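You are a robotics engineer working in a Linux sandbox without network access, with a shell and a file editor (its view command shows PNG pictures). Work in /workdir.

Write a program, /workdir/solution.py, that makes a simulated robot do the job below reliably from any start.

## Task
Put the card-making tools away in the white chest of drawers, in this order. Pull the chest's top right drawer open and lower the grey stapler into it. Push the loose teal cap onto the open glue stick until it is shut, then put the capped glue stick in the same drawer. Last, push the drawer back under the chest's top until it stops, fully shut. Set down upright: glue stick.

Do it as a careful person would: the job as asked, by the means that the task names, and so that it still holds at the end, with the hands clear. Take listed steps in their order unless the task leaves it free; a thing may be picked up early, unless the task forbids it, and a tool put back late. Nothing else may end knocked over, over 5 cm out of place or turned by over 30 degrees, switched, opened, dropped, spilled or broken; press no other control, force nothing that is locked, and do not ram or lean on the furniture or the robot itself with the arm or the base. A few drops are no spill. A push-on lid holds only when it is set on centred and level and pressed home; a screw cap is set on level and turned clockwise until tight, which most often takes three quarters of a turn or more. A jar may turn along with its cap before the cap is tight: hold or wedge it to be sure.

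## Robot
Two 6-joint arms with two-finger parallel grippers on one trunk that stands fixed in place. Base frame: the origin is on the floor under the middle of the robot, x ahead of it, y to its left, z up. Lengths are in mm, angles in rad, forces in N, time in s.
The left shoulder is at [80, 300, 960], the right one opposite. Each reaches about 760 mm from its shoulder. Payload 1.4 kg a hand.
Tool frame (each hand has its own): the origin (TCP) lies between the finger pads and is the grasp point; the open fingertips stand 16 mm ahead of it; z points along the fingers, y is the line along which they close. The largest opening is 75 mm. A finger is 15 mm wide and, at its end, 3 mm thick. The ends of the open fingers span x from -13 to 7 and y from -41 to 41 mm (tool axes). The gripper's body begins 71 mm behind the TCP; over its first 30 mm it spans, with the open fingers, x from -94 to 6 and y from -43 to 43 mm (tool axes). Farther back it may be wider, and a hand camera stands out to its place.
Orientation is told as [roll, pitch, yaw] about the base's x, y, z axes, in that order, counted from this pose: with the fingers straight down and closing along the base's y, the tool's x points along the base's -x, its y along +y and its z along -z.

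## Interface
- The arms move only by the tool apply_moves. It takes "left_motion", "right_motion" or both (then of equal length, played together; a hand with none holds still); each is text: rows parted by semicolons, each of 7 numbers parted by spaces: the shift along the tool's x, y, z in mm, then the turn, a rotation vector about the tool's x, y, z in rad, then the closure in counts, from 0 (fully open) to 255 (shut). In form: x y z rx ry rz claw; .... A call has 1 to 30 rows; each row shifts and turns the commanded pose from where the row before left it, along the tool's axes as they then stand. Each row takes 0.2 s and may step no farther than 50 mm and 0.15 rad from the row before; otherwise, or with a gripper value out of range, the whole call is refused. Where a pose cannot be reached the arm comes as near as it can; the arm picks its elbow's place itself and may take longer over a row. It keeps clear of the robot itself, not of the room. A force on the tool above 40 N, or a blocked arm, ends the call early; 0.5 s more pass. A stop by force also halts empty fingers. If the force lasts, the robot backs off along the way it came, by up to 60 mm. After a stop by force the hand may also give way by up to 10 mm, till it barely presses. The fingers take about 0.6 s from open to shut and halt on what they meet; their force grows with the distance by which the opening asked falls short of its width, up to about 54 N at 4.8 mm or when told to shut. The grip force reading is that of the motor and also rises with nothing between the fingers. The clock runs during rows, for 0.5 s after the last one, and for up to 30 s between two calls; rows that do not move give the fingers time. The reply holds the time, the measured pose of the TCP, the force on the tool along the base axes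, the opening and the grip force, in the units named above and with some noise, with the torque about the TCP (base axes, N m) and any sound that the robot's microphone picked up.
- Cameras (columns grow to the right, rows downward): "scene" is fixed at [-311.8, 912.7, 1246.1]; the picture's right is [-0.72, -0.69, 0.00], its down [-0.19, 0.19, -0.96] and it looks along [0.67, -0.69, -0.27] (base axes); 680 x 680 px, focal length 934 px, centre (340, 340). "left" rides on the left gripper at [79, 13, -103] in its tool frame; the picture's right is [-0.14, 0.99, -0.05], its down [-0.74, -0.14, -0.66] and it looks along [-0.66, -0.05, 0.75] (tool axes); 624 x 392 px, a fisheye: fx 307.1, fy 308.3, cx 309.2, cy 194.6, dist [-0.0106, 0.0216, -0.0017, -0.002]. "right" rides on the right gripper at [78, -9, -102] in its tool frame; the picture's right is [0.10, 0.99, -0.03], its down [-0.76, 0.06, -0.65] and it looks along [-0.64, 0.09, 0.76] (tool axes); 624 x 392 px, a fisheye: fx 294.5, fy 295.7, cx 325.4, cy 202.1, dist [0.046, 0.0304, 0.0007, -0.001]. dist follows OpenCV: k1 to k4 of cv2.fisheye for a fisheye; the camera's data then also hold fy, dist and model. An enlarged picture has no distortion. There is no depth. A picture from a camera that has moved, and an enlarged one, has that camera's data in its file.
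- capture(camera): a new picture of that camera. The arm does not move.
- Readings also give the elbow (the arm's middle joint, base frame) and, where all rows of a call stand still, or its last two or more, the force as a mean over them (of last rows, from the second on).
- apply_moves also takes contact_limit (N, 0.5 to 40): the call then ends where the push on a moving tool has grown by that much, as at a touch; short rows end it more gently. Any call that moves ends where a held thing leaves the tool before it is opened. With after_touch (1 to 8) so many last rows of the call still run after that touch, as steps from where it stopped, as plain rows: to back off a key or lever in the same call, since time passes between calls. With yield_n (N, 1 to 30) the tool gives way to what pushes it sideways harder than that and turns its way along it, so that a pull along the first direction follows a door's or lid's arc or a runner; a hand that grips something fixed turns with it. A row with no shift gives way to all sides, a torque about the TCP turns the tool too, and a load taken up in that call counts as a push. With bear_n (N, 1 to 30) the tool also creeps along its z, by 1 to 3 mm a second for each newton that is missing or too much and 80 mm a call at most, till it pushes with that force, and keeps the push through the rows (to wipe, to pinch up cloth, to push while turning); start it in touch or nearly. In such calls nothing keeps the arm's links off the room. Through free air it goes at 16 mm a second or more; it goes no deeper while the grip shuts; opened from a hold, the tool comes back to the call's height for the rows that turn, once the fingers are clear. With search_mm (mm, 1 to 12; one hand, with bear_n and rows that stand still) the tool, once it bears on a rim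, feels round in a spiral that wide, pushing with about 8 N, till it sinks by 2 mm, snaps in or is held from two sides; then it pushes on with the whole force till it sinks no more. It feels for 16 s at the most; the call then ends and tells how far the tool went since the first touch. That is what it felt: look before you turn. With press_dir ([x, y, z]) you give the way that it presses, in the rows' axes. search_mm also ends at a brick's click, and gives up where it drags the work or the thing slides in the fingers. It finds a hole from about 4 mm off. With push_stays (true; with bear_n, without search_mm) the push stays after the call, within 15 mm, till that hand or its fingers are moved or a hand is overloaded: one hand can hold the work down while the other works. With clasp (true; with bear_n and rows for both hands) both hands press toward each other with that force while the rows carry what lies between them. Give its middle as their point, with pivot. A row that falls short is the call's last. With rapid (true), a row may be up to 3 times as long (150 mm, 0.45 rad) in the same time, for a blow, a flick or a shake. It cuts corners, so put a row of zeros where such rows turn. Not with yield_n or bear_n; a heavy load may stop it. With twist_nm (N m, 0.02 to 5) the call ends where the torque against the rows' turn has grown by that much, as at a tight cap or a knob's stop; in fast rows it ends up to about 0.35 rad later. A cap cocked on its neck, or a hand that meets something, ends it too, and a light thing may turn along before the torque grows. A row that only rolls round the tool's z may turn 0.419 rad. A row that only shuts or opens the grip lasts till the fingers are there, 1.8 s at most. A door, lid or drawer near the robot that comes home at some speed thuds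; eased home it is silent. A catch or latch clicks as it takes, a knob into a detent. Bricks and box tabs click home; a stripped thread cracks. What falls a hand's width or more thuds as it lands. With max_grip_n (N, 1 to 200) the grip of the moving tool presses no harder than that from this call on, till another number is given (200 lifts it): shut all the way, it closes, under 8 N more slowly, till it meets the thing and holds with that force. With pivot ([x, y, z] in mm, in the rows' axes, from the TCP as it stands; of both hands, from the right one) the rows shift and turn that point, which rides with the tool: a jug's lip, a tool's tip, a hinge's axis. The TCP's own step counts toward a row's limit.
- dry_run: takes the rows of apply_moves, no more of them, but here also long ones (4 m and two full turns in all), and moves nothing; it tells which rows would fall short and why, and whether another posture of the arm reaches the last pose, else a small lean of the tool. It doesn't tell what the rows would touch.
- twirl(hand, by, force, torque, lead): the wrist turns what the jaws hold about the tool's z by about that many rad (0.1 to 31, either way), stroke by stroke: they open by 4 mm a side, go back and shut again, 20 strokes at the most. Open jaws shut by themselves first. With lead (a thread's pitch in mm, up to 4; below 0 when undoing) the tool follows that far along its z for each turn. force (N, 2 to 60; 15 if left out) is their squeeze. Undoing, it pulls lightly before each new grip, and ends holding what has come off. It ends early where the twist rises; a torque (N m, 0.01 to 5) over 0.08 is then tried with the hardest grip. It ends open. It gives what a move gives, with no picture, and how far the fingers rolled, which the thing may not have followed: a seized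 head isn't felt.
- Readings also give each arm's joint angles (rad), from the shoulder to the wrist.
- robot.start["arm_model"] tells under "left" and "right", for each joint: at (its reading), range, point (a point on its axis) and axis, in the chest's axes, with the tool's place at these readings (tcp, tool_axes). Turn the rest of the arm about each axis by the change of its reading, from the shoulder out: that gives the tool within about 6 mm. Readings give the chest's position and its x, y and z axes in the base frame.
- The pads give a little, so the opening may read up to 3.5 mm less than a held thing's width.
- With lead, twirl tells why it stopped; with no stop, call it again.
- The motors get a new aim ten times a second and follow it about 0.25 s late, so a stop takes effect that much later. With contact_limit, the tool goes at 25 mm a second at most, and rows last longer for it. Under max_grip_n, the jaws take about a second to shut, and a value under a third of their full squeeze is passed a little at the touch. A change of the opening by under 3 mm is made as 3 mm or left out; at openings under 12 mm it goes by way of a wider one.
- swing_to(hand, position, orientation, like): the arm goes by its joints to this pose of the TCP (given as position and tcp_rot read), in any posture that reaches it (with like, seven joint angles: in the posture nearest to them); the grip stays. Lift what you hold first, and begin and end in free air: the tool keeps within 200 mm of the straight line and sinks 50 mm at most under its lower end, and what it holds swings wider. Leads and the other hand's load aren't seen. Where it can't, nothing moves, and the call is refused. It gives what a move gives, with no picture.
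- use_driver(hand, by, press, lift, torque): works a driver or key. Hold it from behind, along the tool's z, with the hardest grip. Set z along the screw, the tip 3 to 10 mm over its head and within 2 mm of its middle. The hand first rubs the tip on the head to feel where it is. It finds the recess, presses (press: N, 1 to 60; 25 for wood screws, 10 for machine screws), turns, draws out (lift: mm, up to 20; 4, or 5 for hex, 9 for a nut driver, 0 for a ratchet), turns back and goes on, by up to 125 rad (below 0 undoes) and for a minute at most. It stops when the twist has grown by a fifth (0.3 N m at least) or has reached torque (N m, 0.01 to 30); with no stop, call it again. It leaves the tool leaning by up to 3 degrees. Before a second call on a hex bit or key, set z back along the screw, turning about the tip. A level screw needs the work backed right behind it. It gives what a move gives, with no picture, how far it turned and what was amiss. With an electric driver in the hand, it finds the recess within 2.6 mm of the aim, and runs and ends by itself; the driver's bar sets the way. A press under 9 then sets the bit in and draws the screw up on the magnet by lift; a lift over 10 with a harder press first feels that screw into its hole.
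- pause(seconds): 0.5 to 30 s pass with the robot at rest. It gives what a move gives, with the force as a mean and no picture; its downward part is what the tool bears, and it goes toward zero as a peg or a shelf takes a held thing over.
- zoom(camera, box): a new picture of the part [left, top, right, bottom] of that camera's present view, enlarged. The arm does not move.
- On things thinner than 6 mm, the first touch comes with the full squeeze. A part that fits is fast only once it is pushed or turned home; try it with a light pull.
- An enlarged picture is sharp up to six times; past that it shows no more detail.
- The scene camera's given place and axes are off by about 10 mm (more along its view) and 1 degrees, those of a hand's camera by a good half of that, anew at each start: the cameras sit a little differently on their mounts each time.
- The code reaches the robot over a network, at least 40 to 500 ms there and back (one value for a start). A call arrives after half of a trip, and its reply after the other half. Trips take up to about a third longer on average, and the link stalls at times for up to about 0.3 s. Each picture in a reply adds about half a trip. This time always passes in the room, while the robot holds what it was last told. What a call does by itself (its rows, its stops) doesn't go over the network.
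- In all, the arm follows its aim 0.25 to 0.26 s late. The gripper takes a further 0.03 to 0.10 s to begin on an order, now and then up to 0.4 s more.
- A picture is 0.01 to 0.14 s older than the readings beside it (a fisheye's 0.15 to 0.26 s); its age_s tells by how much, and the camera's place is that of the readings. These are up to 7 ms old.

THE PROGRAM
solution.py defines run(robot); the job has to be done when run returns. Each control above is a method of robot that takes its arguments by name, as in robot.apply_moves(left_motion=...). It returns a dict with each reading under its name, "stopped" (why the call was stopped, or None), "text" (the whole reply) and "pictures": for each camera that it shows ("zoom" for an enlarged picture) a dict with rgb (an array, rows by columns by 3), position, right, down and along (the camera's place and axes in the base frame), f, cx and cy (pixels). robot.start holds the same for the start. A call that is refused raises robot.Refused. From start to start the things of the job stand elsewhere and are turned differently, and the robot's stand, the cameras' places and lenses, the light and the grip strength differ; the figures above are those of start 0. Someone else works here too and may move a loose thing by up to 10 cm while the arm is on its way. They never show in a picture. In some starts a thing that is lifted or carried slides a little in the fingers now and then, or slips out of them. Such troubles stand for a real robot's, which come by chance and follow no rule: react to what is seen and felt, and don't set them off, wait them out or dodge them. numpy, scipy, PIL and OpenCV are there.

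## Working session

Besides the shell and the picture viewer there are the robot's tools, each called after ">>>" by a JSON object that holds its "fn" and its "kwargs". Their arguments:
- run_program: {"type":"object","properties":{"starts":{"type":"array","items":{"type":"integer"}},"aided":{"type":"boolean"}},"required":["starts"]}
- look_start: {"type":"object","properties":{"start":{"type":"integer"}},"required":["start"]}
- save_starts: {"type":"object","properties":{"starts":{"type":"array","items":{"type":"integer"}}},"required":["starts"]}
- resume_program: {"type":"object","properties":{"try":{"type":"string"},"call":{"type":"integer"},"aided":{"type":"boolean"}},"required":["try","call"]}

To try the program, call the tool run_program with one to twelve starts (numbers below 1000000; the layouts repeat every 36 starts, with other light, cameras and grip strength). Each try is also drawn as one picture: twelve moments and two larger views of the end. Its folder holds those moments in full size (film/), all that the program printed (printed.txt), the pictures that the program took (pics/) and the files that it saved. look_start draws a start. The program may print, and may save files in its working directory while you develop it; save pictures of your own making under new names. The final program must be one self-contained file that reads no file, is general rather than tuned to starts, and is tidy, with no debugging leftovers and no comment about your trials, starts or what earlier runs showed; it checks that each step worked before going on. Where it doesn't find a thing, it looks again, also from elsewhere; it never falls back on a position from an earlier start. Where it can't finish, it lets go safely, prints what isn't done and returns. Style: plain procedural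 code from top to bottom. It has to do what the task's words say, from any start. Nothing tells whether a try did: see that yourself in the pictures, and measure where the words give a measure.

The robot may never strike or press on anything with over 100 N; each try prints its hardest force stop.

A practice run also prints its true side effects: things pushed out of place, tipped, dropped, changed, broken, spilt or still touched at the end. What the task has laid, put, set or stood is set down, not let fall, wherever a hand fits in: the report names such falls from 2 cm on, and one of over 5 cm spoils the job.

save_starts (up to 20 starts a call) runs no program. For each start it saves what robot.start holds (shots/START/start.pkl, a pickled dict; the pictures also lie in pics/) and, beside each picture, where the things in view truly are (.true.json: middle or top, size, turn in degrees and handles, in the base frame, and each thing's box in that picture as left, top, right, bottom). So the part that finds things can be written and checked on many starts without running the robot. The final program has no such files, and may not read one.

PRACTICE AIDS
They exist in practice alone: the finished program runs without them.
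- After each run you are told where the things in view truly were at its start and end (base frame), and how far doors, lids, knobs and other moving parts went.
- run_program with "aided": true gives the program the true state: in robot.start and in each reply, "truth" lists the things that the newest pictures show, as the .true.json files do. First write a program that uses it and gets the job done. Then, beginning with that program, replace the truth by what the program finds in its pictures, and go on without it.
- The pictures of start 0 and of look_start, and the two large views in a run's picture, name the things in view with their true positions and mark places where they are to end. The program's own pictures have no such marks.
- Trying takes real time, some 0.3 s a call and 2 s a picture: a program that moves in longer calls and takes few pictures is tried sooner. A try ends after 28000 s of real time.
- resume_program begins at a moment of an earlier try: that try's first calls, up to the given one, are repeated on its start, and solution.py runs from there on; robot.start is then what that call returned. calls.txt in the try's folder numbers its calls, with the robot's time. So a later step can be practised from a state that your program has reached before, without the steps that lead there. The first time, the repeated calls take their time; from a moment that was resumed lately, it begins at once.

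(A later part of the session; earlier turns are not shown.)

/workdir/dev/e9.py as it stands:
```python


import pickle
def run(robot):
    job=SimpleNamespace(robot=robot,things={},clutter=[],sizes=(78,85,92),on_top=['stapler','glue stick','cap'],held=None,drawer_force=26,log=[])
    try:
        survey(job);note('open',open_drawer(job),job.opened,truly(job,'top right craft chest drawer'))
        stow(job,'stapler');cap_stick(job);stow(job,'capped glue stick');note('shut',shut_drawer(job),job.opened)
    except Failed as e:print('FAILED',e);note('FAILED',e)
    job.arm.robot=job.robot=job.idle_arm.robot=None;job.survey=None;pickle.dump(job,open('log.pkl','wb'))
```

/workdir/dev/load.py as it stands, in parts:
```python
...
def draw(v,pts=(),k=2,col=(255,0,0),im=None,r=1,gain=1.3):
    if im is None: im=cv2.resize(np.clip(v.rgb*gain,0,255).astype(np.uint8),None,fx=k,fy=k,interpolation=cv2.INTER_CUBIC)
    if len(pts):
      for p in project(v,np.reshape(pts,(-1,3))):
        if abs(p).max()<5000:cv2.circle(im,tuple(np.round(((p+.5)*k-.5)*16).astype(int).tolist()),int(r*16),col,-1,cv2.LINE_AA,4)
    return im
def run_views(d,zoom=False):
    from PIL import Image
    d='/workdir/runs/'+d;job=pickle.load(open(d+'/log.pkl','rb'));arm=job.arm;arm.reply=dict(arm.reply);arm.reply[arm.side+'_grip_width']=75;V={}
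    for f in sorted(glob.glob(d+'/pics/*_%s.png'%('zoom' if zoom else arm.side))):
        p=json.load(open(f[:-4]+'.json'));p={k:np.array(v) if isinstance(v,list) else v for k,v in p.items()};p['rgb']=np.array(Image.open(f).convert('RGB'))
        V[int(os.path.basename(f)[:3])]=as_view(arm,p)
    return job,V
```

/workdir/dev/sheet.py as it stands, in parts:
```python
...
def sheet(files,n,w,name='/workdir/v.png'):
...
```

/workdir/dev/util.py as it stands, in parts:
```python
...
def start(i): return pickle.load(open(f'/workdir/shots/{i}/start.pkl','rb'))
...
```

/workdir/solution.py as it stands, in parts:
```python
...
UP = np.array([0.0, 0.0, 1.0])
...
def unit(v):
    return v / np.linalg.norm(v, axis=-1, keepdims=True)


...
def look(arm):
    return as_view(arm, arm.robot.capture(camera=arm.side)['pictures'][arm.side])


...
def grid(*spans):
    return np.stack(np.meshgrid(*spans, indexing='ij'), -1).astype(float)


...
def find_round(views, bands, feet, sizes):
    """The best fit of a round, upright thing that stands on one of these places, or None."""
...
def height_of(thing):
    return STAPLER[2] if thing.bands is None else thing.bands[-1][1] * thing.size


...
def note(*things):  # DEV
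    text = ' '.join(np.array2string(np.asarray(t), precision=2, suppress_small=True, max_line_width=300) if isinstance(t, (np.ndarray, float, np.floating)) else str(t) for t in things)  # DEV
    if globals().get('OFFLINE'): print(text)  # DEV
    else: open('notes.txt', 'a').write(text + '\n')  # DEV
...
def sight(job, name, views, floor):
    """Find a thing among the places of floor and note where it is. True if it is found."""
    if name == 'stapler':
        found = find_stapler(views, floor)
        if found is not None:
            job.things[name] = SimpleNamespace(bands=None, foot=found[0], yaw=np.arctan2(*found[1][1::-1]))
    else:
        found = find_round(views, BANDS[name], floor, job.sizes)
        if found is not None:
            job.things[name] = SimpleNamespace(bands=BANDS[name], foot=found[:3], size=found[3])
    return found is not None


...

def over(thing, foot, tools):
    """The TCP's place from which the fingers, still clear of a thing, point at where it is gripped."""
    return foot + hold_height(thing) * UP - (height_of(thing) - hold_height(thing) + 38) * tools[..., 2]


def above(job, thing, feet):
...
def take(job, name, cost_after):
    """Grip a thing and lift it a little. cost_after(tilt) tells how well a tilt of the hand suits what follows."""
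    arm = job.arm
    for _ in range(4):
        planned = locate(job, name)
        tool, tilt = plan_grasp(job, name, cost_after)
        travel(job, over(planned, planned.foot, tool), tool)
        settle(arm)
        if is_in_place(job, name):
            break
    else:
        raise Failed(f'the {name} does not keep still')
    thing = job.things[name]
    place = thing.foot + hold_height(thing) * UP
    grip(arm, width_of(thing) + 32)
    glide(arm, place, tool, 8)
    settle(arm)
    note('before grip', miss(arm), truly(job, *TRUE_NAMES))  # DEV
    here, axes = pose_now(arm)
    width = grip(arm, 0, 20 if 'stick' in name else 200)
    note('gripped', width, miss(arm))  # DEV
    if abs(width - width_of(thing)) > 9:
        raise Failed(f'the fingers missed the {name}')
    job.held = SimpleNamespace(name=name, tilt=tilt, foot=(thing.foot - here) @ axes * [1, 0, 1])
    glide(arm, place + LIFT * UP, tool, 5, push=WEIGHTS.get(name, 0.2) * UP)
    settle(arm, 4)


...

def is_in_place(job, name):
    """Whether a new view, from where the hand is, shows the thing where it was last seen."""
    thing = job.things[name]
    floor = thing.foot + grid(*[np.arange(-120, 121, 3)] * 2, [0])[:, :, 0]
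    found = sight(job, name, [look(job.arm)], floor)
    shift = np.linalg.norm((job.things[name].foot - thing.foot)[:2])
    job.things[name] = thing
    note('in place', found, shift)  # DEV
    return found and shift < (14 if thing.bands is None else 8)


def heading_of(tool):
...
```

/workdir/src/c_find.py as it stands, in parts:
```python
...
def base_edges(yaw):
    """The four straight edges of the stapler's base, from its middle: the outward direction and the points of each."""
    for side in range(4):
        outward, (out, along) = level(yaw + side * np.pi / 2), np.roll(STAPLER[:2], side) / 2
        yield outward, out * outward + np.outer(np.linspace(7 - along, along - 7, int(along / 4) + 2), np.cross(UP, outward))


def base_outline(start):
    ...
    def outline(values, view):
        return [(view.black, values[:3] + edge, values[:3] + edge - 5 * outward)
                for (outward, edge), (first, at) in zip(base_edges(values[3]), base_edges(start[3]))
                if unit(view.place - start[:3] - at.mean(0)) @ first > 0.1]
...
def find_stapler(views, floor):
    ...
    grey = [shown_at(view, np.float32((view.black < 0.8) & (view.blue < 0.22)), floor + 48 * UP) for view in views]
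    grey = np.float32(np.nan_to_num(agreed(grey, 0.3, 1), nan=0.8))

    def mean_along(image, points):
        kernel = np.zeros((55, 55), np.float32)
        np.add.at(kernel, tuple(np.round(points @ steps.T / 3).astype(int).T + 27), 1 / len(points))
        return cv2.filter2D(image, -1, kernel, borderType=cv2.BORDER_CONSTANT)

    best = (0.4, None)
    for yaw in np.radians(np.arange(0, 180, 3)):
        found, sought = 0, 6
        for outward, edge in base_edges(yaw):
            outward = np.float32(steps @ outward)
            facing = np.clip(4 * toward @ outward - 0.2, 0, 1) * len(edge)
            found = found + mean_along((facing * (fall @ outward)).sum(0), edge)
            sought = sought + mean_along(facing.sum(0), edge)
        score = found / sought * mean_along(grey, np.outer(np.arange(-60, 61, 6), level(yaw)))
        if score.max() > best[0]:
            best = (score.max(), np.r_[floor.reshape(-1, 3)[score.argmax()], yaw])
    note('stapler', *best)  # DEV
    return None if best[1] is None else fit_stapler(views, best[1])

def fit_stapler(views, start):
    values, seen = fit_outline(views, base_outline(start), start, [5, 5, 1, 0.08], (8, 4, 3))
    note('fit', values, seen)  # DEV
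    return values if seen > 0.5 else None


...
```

View /workdir/v.png

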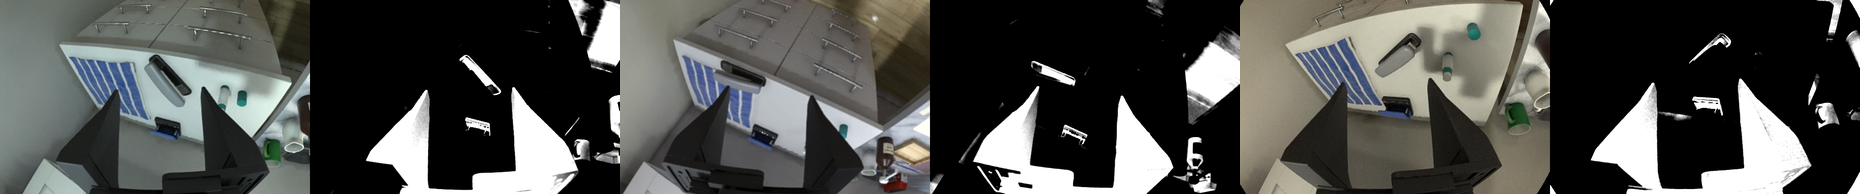

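```bash
cd /workdir/dev && cat > t26.py <<'E'
from load import *
ims=[]
for d,ks in (('014_start55',None),('014_start42',None)):
    job,V=run_views(d);ks=sorted(V)[-9:]
    for k in ks[2::3]:
        v=V[k];ims.append(np.vstack([draw(v,k=1)[:260,130:500],(np.dstack([v.black]*3)*255).astype(np.uint8)[:260,130:500]]))
sheet(ims,6,300)
E
python t26.py
```

```text
(no output)
```

View /workdir/v.png

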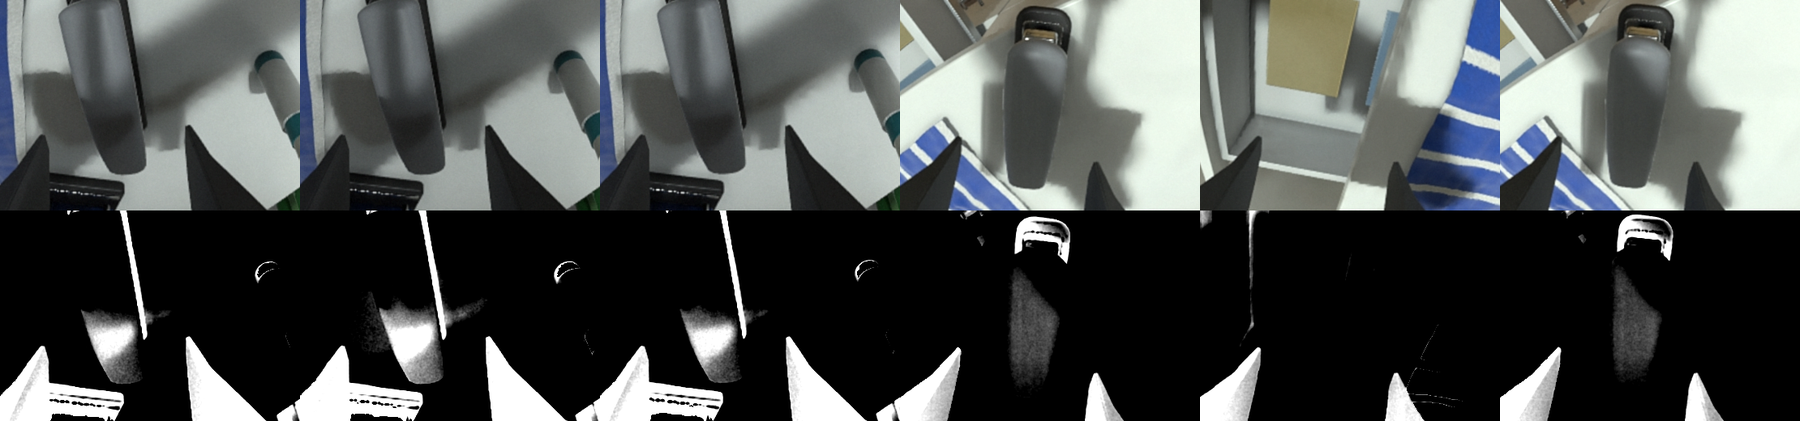

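```bash
cd /workdir && cat > dev/rep.py <<'E'
def rep(f,a,b,n=1):
    f='/workdir/src/'+[x for x in __import__('os').listdir('/workdir/src') if x.startswith(f)][0];s=open(f).read()
    assert s.count(a)==n,(f,s.count(a),a[:70])
    open(f,'w').write(s.replace(a,b))
def repdef(f,name,new):
    import re
    f='/workdir/src/'+[x for x in __import__('os').listdir('/workdir/src') if x.startswith(f)][0];s=open(f).read()
    m=re.search(r'^def '+name+r'\(.*?(?=^\n\n\S|\Z)',s,re.S|re.M);assert m,name
    open(f,'w').write(s[:m.start()]+new.strip('\n')+'\n'+s[m.end():] if new else s[:m.start()-2]+s[m.end():])
E
cd dev && python - <<'E'
from rep import *
rep('c_',"return [(view.black, values[:3] + edge, values[:3] + edge - 5 * outward)\n                for (outward, edge), (first, at) in zip(base_edges(values[3]), base_edges(start[3]))","return [(view.black, values[:3] + edge, values[:3] + edge - 5 * outward)\n                for (outward, edge), (first, at) in zip(base_edges(values[3]), base_edges(start[3]))")
rep('c_',"np.linspace(7 - along, along - 7, int(along / 4) + 2)","np.linspace(7 - along, along - 7, 20)")
rep('c_',"facing = np.clip(4 * toward @ outward - 0.2, 0, 1) * len(edge)","facing = np.clip(4 * toward @ outward - 0.2, 0, 1) * float(np.linalg.norm(edge[0] - edge[-1]) / 8 + 3)")
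rep('c_',"best = (0.4, None)\n    for yaw in np.radians(np.arange(0, 180, 3))","best = (0.56, None)\n    for yaw in np.radians(np.arange(0, 180, 3))")
rep('c_',"    note('fit', values, seen)  # DEV\n    return values if seen > 0.5 else None","    note('fit', values, seen)  # DEV\n    return values if seen > 0.6 else None")
rep('e_',"foot=found[0], yaw=np.arctan2(*found[1][1::-1]))","foot=found[:3], yaw=found[3])")
repdef('f_','over','''
def over(thing, foot, tools):
    """The TCP's place over and before a thing, from which the camera sees all of it."""
    return foot + (height_of(thing) + 34) * UP + 40 * unit(tools[..., 0] * [1, 1, 0])
''')
repdef('f_','is_in_place','''
def is_in_place(job, name):
    """Whether a new view, from where the hand is, shows the thing where it was last seen."""
    thing, views = job.things[name], [look(job.arm)]
    if thing.bands is None:
        found = fit_stapler(views, np.r_[thing.foot, thing.yaw])
    else:
        found = find_round(views, thing.bands, thing.foot + grid(*[np.arange(-12, 13, 3)] * 2, [0]), [thing.size])
    note('in place', found if found is None else found[:3] - thing.foot)  # DEV
    return found is not None and np.linalg.norm((found[:3] - thing.foot)[:2]) < 8
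''')
E
cd .. && cat src/*.py dev/e9.py > solution.py && python -c "import solution"
```

```text
(no output)
```

>>> {"fn": "run_program", "kwargs": {"starts": [55,42], "aided": true}}

```text
start 55: the program ran to its end; ended at 367 s after 179 calls; force stops 0; side effects: none; picture: runs/015_start55/film.png
truly, at the start (base frame, mm): top right craft chest drawer middle [702.0, 325.0, 714.0], slid to 0.0 (shut 0.0, open 333.0); stapler middle [525.0, 456.0, 852.0], turned -112.0 degrees; glue stick middle [413.0, 510.0, 884.0], turned -30.0 degrees; stapler arm middle [524.0, 455.0, 878.0], turned to -0.0 degrees (shut 0.0, open 9.0); glue stick cap middle [327.0, 582.0, 855.0], turned -36.0 degrees; top left craft chest drawer middle [456.0, 585.0, 714.0], slid to 0.0 (shut 0.0, open 333.0)
truly, at the end (base frame, mm): top right craft chest drawer middle [702.0, 325.0, 714.0], slid to -0.0 (shut 0.0, open 333.0); glue stick middle [675.0, 254.0, 731.0], turned -39.0 degrees; glue stick cap middle [675.0, 254.0, 768.0], turned -63.0 degrees; dish cloth middle [735.0, 353.0, 837.0], its own corners [[513.0, 350.0, 838.0], [731.0, 140.0, 838.0], [946.0, 355.0, 837.0], [728.0, 565.0, 839.0]], 100% lying open; second right craft chest drawer middle [702.0, 325.0, 541.0], slid to 0.0 (shut 0.0, open 333.0); top left craft chest drawer middle [456.0, 585.0, 714.0], slid to 0.0 (shut 0.0, open 333.0); hole punch lever middle [678.0, 598.0, 893.0], turned to -0.0 degrees (shut 0.0, open 16.0)
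truly, parts that move: top right craft chest drawer slides from 0 (shut) to 333 (open) mm: 0 at the start, 0 to 234.1 on the way, -0 at the end; stapler arm turns from 0 (shut) to 9 (open) degrees: -0 at the start, -0 to -0 on the way, -0 at the end; top left craft chest drawer slides from 0 (shut) to 333 (open) mm: 0 at the start, 0 to 0 on the way, 0 at the end; dye pump slides from 0 (shut) to 13 (open) mm: -0 at the start, -0 to -0 on the way, -0 at the end; hole punch lever turns from 0 (shut) to 16 (open) degrees: -0 at the start, -0 to -0 on the way, -0 at the end; second right craft chest drawer slides from 0 (shut) to 333 (open) mm: 0 at the start, 0 to 0 on the way, 0 at the end; third right craft chest drawer slides from 0 (shut) to 333 (open) mm: 0 at the start, 0 to 0 on the way, 0 at the end; second left craft chest drawer slides from 0 (shut) to 333 (open) mm: 0 at the start, 0 to 0 on the way, 0 at the end

start 42: the program ran to its end; ended at 168 s after 89 calls; force stops 0; side effects: none; picture: runs/015_start42/film.png
truly, at the start (base frame, mm): top right craft chest drawer middle [287.0, -870.0, 725.0], slid to 0.0 (shut 0.0, open 333.0); stapler middle [383.0, -636.0, 864.0], turned -78.0 degrees; glue stick middle [538.0, -552.0, 894.0], turned 28.0 degrees; paper offcut middle [536.0, -200.0, 788.0], its own corners [[489.0, -161.0, 788.0], [564.0, -255.0, 788.0], [583.0, -239.0, 788.0], [508.0, -146.0, 788.0]], 100% lying open; glue stick cap middle [528.0, -479.0, 866.0], turned -152.0 degrees; tea bag pocket middle [593.0, -108.0, 788.0], its own corners [[543.0, -94.0, 788.0], [588.0, -160.0, 788.0], [643.0, -122.0, 788.0], [597.0, -57.0, 788.0]], 100% lying open; card blank middle [660.0, -197.0, 788.0], its own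 corners [[667.0, -124.0, 788.0], [588.0, -214.0, 788.0], [652.0, -270.0, 788.0], [731.0, -180.0, 788.0]], 100% lying open; dye pump middle [714.0, -365.0, 942.0], slid to -0.0 (shut 0.0, open 13.0); walnut dye bottle middle [719.0, -377.0, 849.0], turned -158.0 degrees; stapler arm middle [383.0, -637.0, 889.0], turned to -0.0 degrees (shut 0.0, open 9.0); top left craft chest drawer middle [541.0, -618.0, 725.0], slid to 0.0 (shut 0.0, open 333.0); tea bag pocket middle [664.0, -31.0, 788.0], its own corners [[658.0, 21.0, 788.0], [614.0, -46.0, 788.0], [669.0, -82.0, 788.0], [713.0, -16.0, 788.0]], 100% lying open; tea bag pocket middle [727.0, -102.0, 788.0], its own corners [[739.0, -51.0, 788.0], [675.0, -99.0, 788.0], [715.0, -152.0, 788.0], [779.0, -104.0, 788.0]], 100% lying open; wooden tray middle [816.0, -242.0, 799.0], turned -131.0 degrees; paper offcut middle [789.0, -135.0, 788.0], its own corners [[797.0, -105.0, 788.0], [764.0, -155.0, 788.0], [780.0, -166.0, 788.0], [813.0, -116.0, 788.0]], 100% lying open; tea jug middle [826.0, -445.0, 838.0], turned -36.0 degrees
truly, at the end (base frame, mm): top right craft chest drawer middle [141.0, -723.0, 725.0], slid to 207.2 (shut 0.0, open 333.0); stapler middle [467.0, -652.0, 864.0], turned -55.0 degrees; top right craft chest drawer inside top [180.0, -763.0, 691.0], turned -135.0 degrees; glue stick middle [538.0, -552.0, 894.0], turned 28.0 degrees; stapler arm middle [468.0, -654.0, 889.0], turned to -0.0 degrees (shut 0.0, open 9.0); glue stick cap middle [528.0, -479.0, 866.0], turned -152.0 degrees; top left craft chest drawer middle [541.0, -618.0, 725.0], slid to 0.0 (shut 0.0, open 333.0); dish cloth middle [316.0, -902.0, 848.0], its own corners [[307.0, -680.0, 849.0], [102.0, -903.0, 849.0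], [322.0, -1113.0, 849.0], [527.0, -891.0, 850.0]], 100% lying open; hole punch lever middle [603.0, -827.0, 902.0], turned to -0.0 degrees (shut 0.0, open 16.0); wave folder flap middle [223.0, -806.0, 694.0], turned to -0.0 degrees (shut 0.0, open 178.0); wave embossing folder middle [223.0, -806.0, 692.0], turned -132.0 degrees; hole punch middle [608.0, -835.0, 865.0], turned -148.0 degrees; brick folder flap middle [117.0, -699.0, 694.0], turned to -0.0 degrees (shut 0.0, open 178.0); brick embossing folder middle [117.0, -699.0, 692.0], turned -135.0 degrees; second left craft chest drawer middle [541.0, -618.0, 552.0], slid to 0.0 (shut 0.0, open 333.0); second right craft chest drawer middle [287.0, -870.0, 552.0], slid to 0.0 (shut 0.0, open 333.0)
truly, parts that move: top right craft chest drawer slides from 0 (shut) to 333 (open) mm: 0 at the start, 0 to 207.2 on the way, 207.2 at the end; dye pump slides from 0 (shut) to 13 (open) mm: -0 at the start, -0 to -0 on the way, -0 at the end; stapler arm turns from 0 (shut) to 9 (open) degrees: -0 at the start, -0 to -0 on the way, -0 at the end; top left craft chest drawer slides from 0 (shut) to 333 (open) mm: 0 at the start, 0 to 0 on the way, 0 at the end; second right craft chest drawer slides from 0 (shut) to 333 (open) mm: 0 at the start, 0 to 0 on the way, 0 at the end; third right craft chest drawer slides from 0 (shut) to 333 (open) mm: 0 at the start, 0 to 0 on the way, 0 at the end; brick folder flap turns from 0 (shut) to 178 (open) degrees: -0 at the start, -0 to -0 on the way, -0 at the end; wave folder flap turns from 0 (shut) to 178 (open) degrees: -0 at the start, -0 to -0 on the way, -0 at the end
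FAILED the fingers missed the stapler
```

```bash
cd /workdir && grep -v '^slide' runs/015_start55/notes.txt | cut -c1-190; echo; grep '^slide' runs/015_start55/notes.txt | tail -12; echo;  grep -v '^slide' runs/015_start42/notes.txt | cut -c1-190 | tail -14
```

```text
calibrate 897 1139 0.72 [ 0.   -0.18  0.01  4.33 -1.76 -0.13] [ 1.06  0.39 -0.75 -2.84  0.01 -0.02] 2.84
chest 603.14 [431.83 344.33 845.    -0.84 732.  ] [442.74 342.01 840.86  -0.83 732.01] 1.
round 4 0.36 [396.22 503.22 844.38  89.91   0.    -0.  ] 0.89
round 1 0.38 [312.06 576.49 843.75  86.85   0.    -0.  ] 1.
stapler 0.93 [509.04 451.69 844.07   1.15]
fit [509.28 449.56 843.5    1.16] 0.96
bar 0. 0.25 0.
pull 0.09 [ 0. -2.  2.] 0.1 1. 1. 240.
bar 231.5 0.22 -0.
open True 231.5 234.1
stapler 0.77 [509.04 451.69 844.07   1.2 ]
fit [509.61 449.72 843.44   1.18] 0.98
round 4 0.34 [397.59 505.86 842.46  90.39  -0.     0.  ] 0.91
round 1 0.29 [312.69 578.09 843.65  88.72  -0.     0.  ] 1.
move stapler 0.3 0.01 0.45
fit [510.08 450.91 843.46   1.19] 1.
in place [0.48 1.19 0.02]
before grip [-1.51 -1.02 -1.7 ] [525, 456, 852, 0] [413, 510, 884, 0] [327, 582, 855, 0]
gripped 34.8 [-2.01 -1.42 -2.11]
put 0.44 [ 26. 170. -50.] 0.48
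carry 0. 0. 0. 0. 0.5
down [  1.27   0.5  -10.56] [534, 141, 700, 1] [413, 510, 884, 0]
left [534, 141, 699, 0] [413, 510, 884, 0]
round 4 0.35 [399.12 505.03 841.    90.65   0.    -0.  ] 0.86
round 1 0.4 [313.04 579.04 841.78  88.48  -0.     0.  ] 1.
round 4 0.32 [398.71 503.83 842.07  90.6    0.    -0.  ] 0.82
round 1 0.36 [313.94 579.07 840.63  89.41   0.     0.  ] 1.
round 4 0.31 [398.84 503.81 841.44  90.88   0.    -0.  ] 0.84
round 1 0.36 [313.89 578.84 840.5   88.89   0.    -0.  ] 1.
move cap 0.4 0.05 0.09
round 1 0.39 [314.47 580.81 840.    90.01   0.    -0.  ] 1.
in place [ 0.58  1.96 -0.49]
before grip [ 1.24  0.97 -1.77] [534, 141, 699, 0] [413, 510, 884, 0] [327, 582, 855, 0]
gripped 26.2 [-0.61 -0.64 -2.42]
carry 0.06 0. 0. 0. 0.5
line up 0.83 [-1.92  0.61  0.  ] 25.28 true [-1.7  1.  88.   1.   0. ] [ 0.46 -0.02 -0.19 -1.26 -0.77  0.02 -0.14  0.    0.  ]
line up 0.83 [-1.96 -1.67  0.  ] 8.82 true [-1.9 -1.2 71.   1.   0. ] [ 0.22  0.48 -0.18 -1.23 -0.86  0.03 -0.04 -0.    0.01]
line up 0.8 [-1.17 -1.07  0.  ] 6.74 true [-1.4 -0.3 69.   1.   0. ] [-0.62  2.34 -0.22 -1.39 -0.91  0.11 -0.06 -0.    0.  ]
line up 0.85 [0.53 1.31 0.  ] 4.8 true [-0.3  1.4 68.   1.   0. ] [-0.82  2.3  -0.12 -1.   -0.79 -0.08  0.14 -0.01  0.01]
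lowered 0.12 [ 0.5  0.9 52.   0.   0. ] [-0.2 -0.1  3.6]
wiggled 0.24 [-0.3  1.4 40.   1.   3. ] [-3.4 -0.8 -1.1]
press 3 [2.9  1.86 2.45] [ 0.  0. 38.  1.  0.] [-0.4 -0.4  1.4]
press 6 [3.08 1.57 1.22] [ 0.5  0.9 38.   1.   0. ] [1.5 2.  8.3]
press 9 [3.26 1.64 0.74] [ 0.5  0.9 38.   1.   0. ] [ 2.3  1.9 11.8]
press 12 [3.47 2.02 1.73] [ 0.  0. 37.  0.  0.] [-2.5 -1.6 11.8]
press 15 [4.36 1.82 0.99] [ 0.  0. 37.  0.  0.] [-2.  -0.6 16.1]
press 18 [4.75 2.02 0.6 ] [ 0.  0. 37.  0.  0.] [-0.4 -0.4 18.9]
press 21 [5.88 2.63 1.28] [ 0.  0. 37.  0.  0.] [-1.  -0.2 22.6]
press 24 [7.61 3.35 4.3 ] [ 0.  0. 37.  0.  0.] [-1.9  0.1 23.2]
press 27 [8.19 2.96 2.3 ] [ 0.  0. 37.  0.  0.] [-0.4 -0.4 28.1]
press 30 [8.29 3.24 1.05] [ 0.  0. 37.  0.  0.] [-3.5 -2.2 31.3]
pressed 0.28 [ 0.  0. 37.  0.  0.]
round 3 0.33 [396.35 507.87 840.75  90.89   0.    -0.  ] 0.9
move capped glue stick 0.4 0.04 0.09
round 3 0.37 [396.95 509.36 840.76  91.29   0.    -0.  ] 0.89
in place [0.6  1.48 0.01]
before grip [-0.4   0.52 -1.55] [534, 141, 699, 0] [410, 512, 884, 0] [410, 512, 921, 0]
gripped 26.4 [-1.93 -0.58 -1.57]
put 0.05 [ 39. 120. -50.] 1.17
carry 0.01 0. 0. 0. 0.5
down [ 1.34  0.71 -8.05] [535, 141, 699, 0] [504, 94, 731, 1] [504, 94, 768, 1]
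left [535, 141, 699, 0] [505, 92, 731, 0] [505, 92, 768, 0]
shove [-20.  20.  50.] -0. 1. 0.45 [0.12]
bar -3.5 0.13 0.
shut True -3.5

slide 9.29 111.13 [5.89 2.31 2.29] [-3.42 -7.58  1.3 ] 0. 123.4
slide 9.45 92.85 [5.95 1.72 2.99] [-1.49 -8.13  1.3 ] 0. 104.9
slide 9.5 74.54 [6.37 1.68 3.49] [-4.09 -8.6   0.2 ] 0. 86.3
slide 9.53 55.71 [6.31 1.17 4.11] [-1.06 -8.26  1.5 ] 0. 66.8
slide 9.47 37.98 [6.6  2.27 4.51] [-0.67 -9.16  0.6 ] 0. 48.9
slide 9.62 20.54 [6.3  2.56 4.77] [-1.94 -7.59  0.6 ] 0. 31.4
slide 9.84 -8.99 [ 6.51 -9.53  0.55] [-2.87 -5.64 -0.2 ] 0. -0.0
slide 7.63 -11.59 [ 7.9  17.39  2.03] [ -4.63 -17.33   4.4 ] 0. -0.0
slide 10.63 -12.61 [ 8.43 18.99  1.63] [ -4.6  -21.43   3.  ] 0. -0.0
slide 13.63 -13.37 [ 9.05 19.23  1.35] [ -0.12 -21.88   1.7 ] 0. -0.0
slide 16.63 -14.22 [ 9.61 18.78  1.53] [ -4.99 -27.04   4.1 ] 0. -0.0
slide 16.9 -14.22 [ 9.61 18.78  1.53] [ -5.55 -27.35   5.2 ] 0. -0.0

shove [ 0. 76. 50.] -0. -0.1 -0.1 [0.]
bar 219.5 -0. -0.
bar 208. 0.1 -0.
open True 208. 207.2
stapler 0.76 [ 372.3  -641.21  850.13    1.73]
fit [ 371.49 -639.85  850.09    1.71] 1.
round 4 0.4 [ 531.51 -554.18  849.34   87.6     0.      0.  ] 0.91
round 1 0.3 [ 521.13 -481.88  848.61   84.14    0.      0.  ] 1.
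move stapler 0.2 0. 0.38
fit [ 371.48 -639.73  850.09    1.73] 1.
in place [-0.02  0.12 -0.  ]
before grip [ 0.13  0.69 -2.27] [467, -652, 864, 0] [538, -552, 894, 0] [528, -479, 866, 0]
gripped 0. [ 0.13 -0.11  1.25]
FAILED the fingers missed the stapler
```

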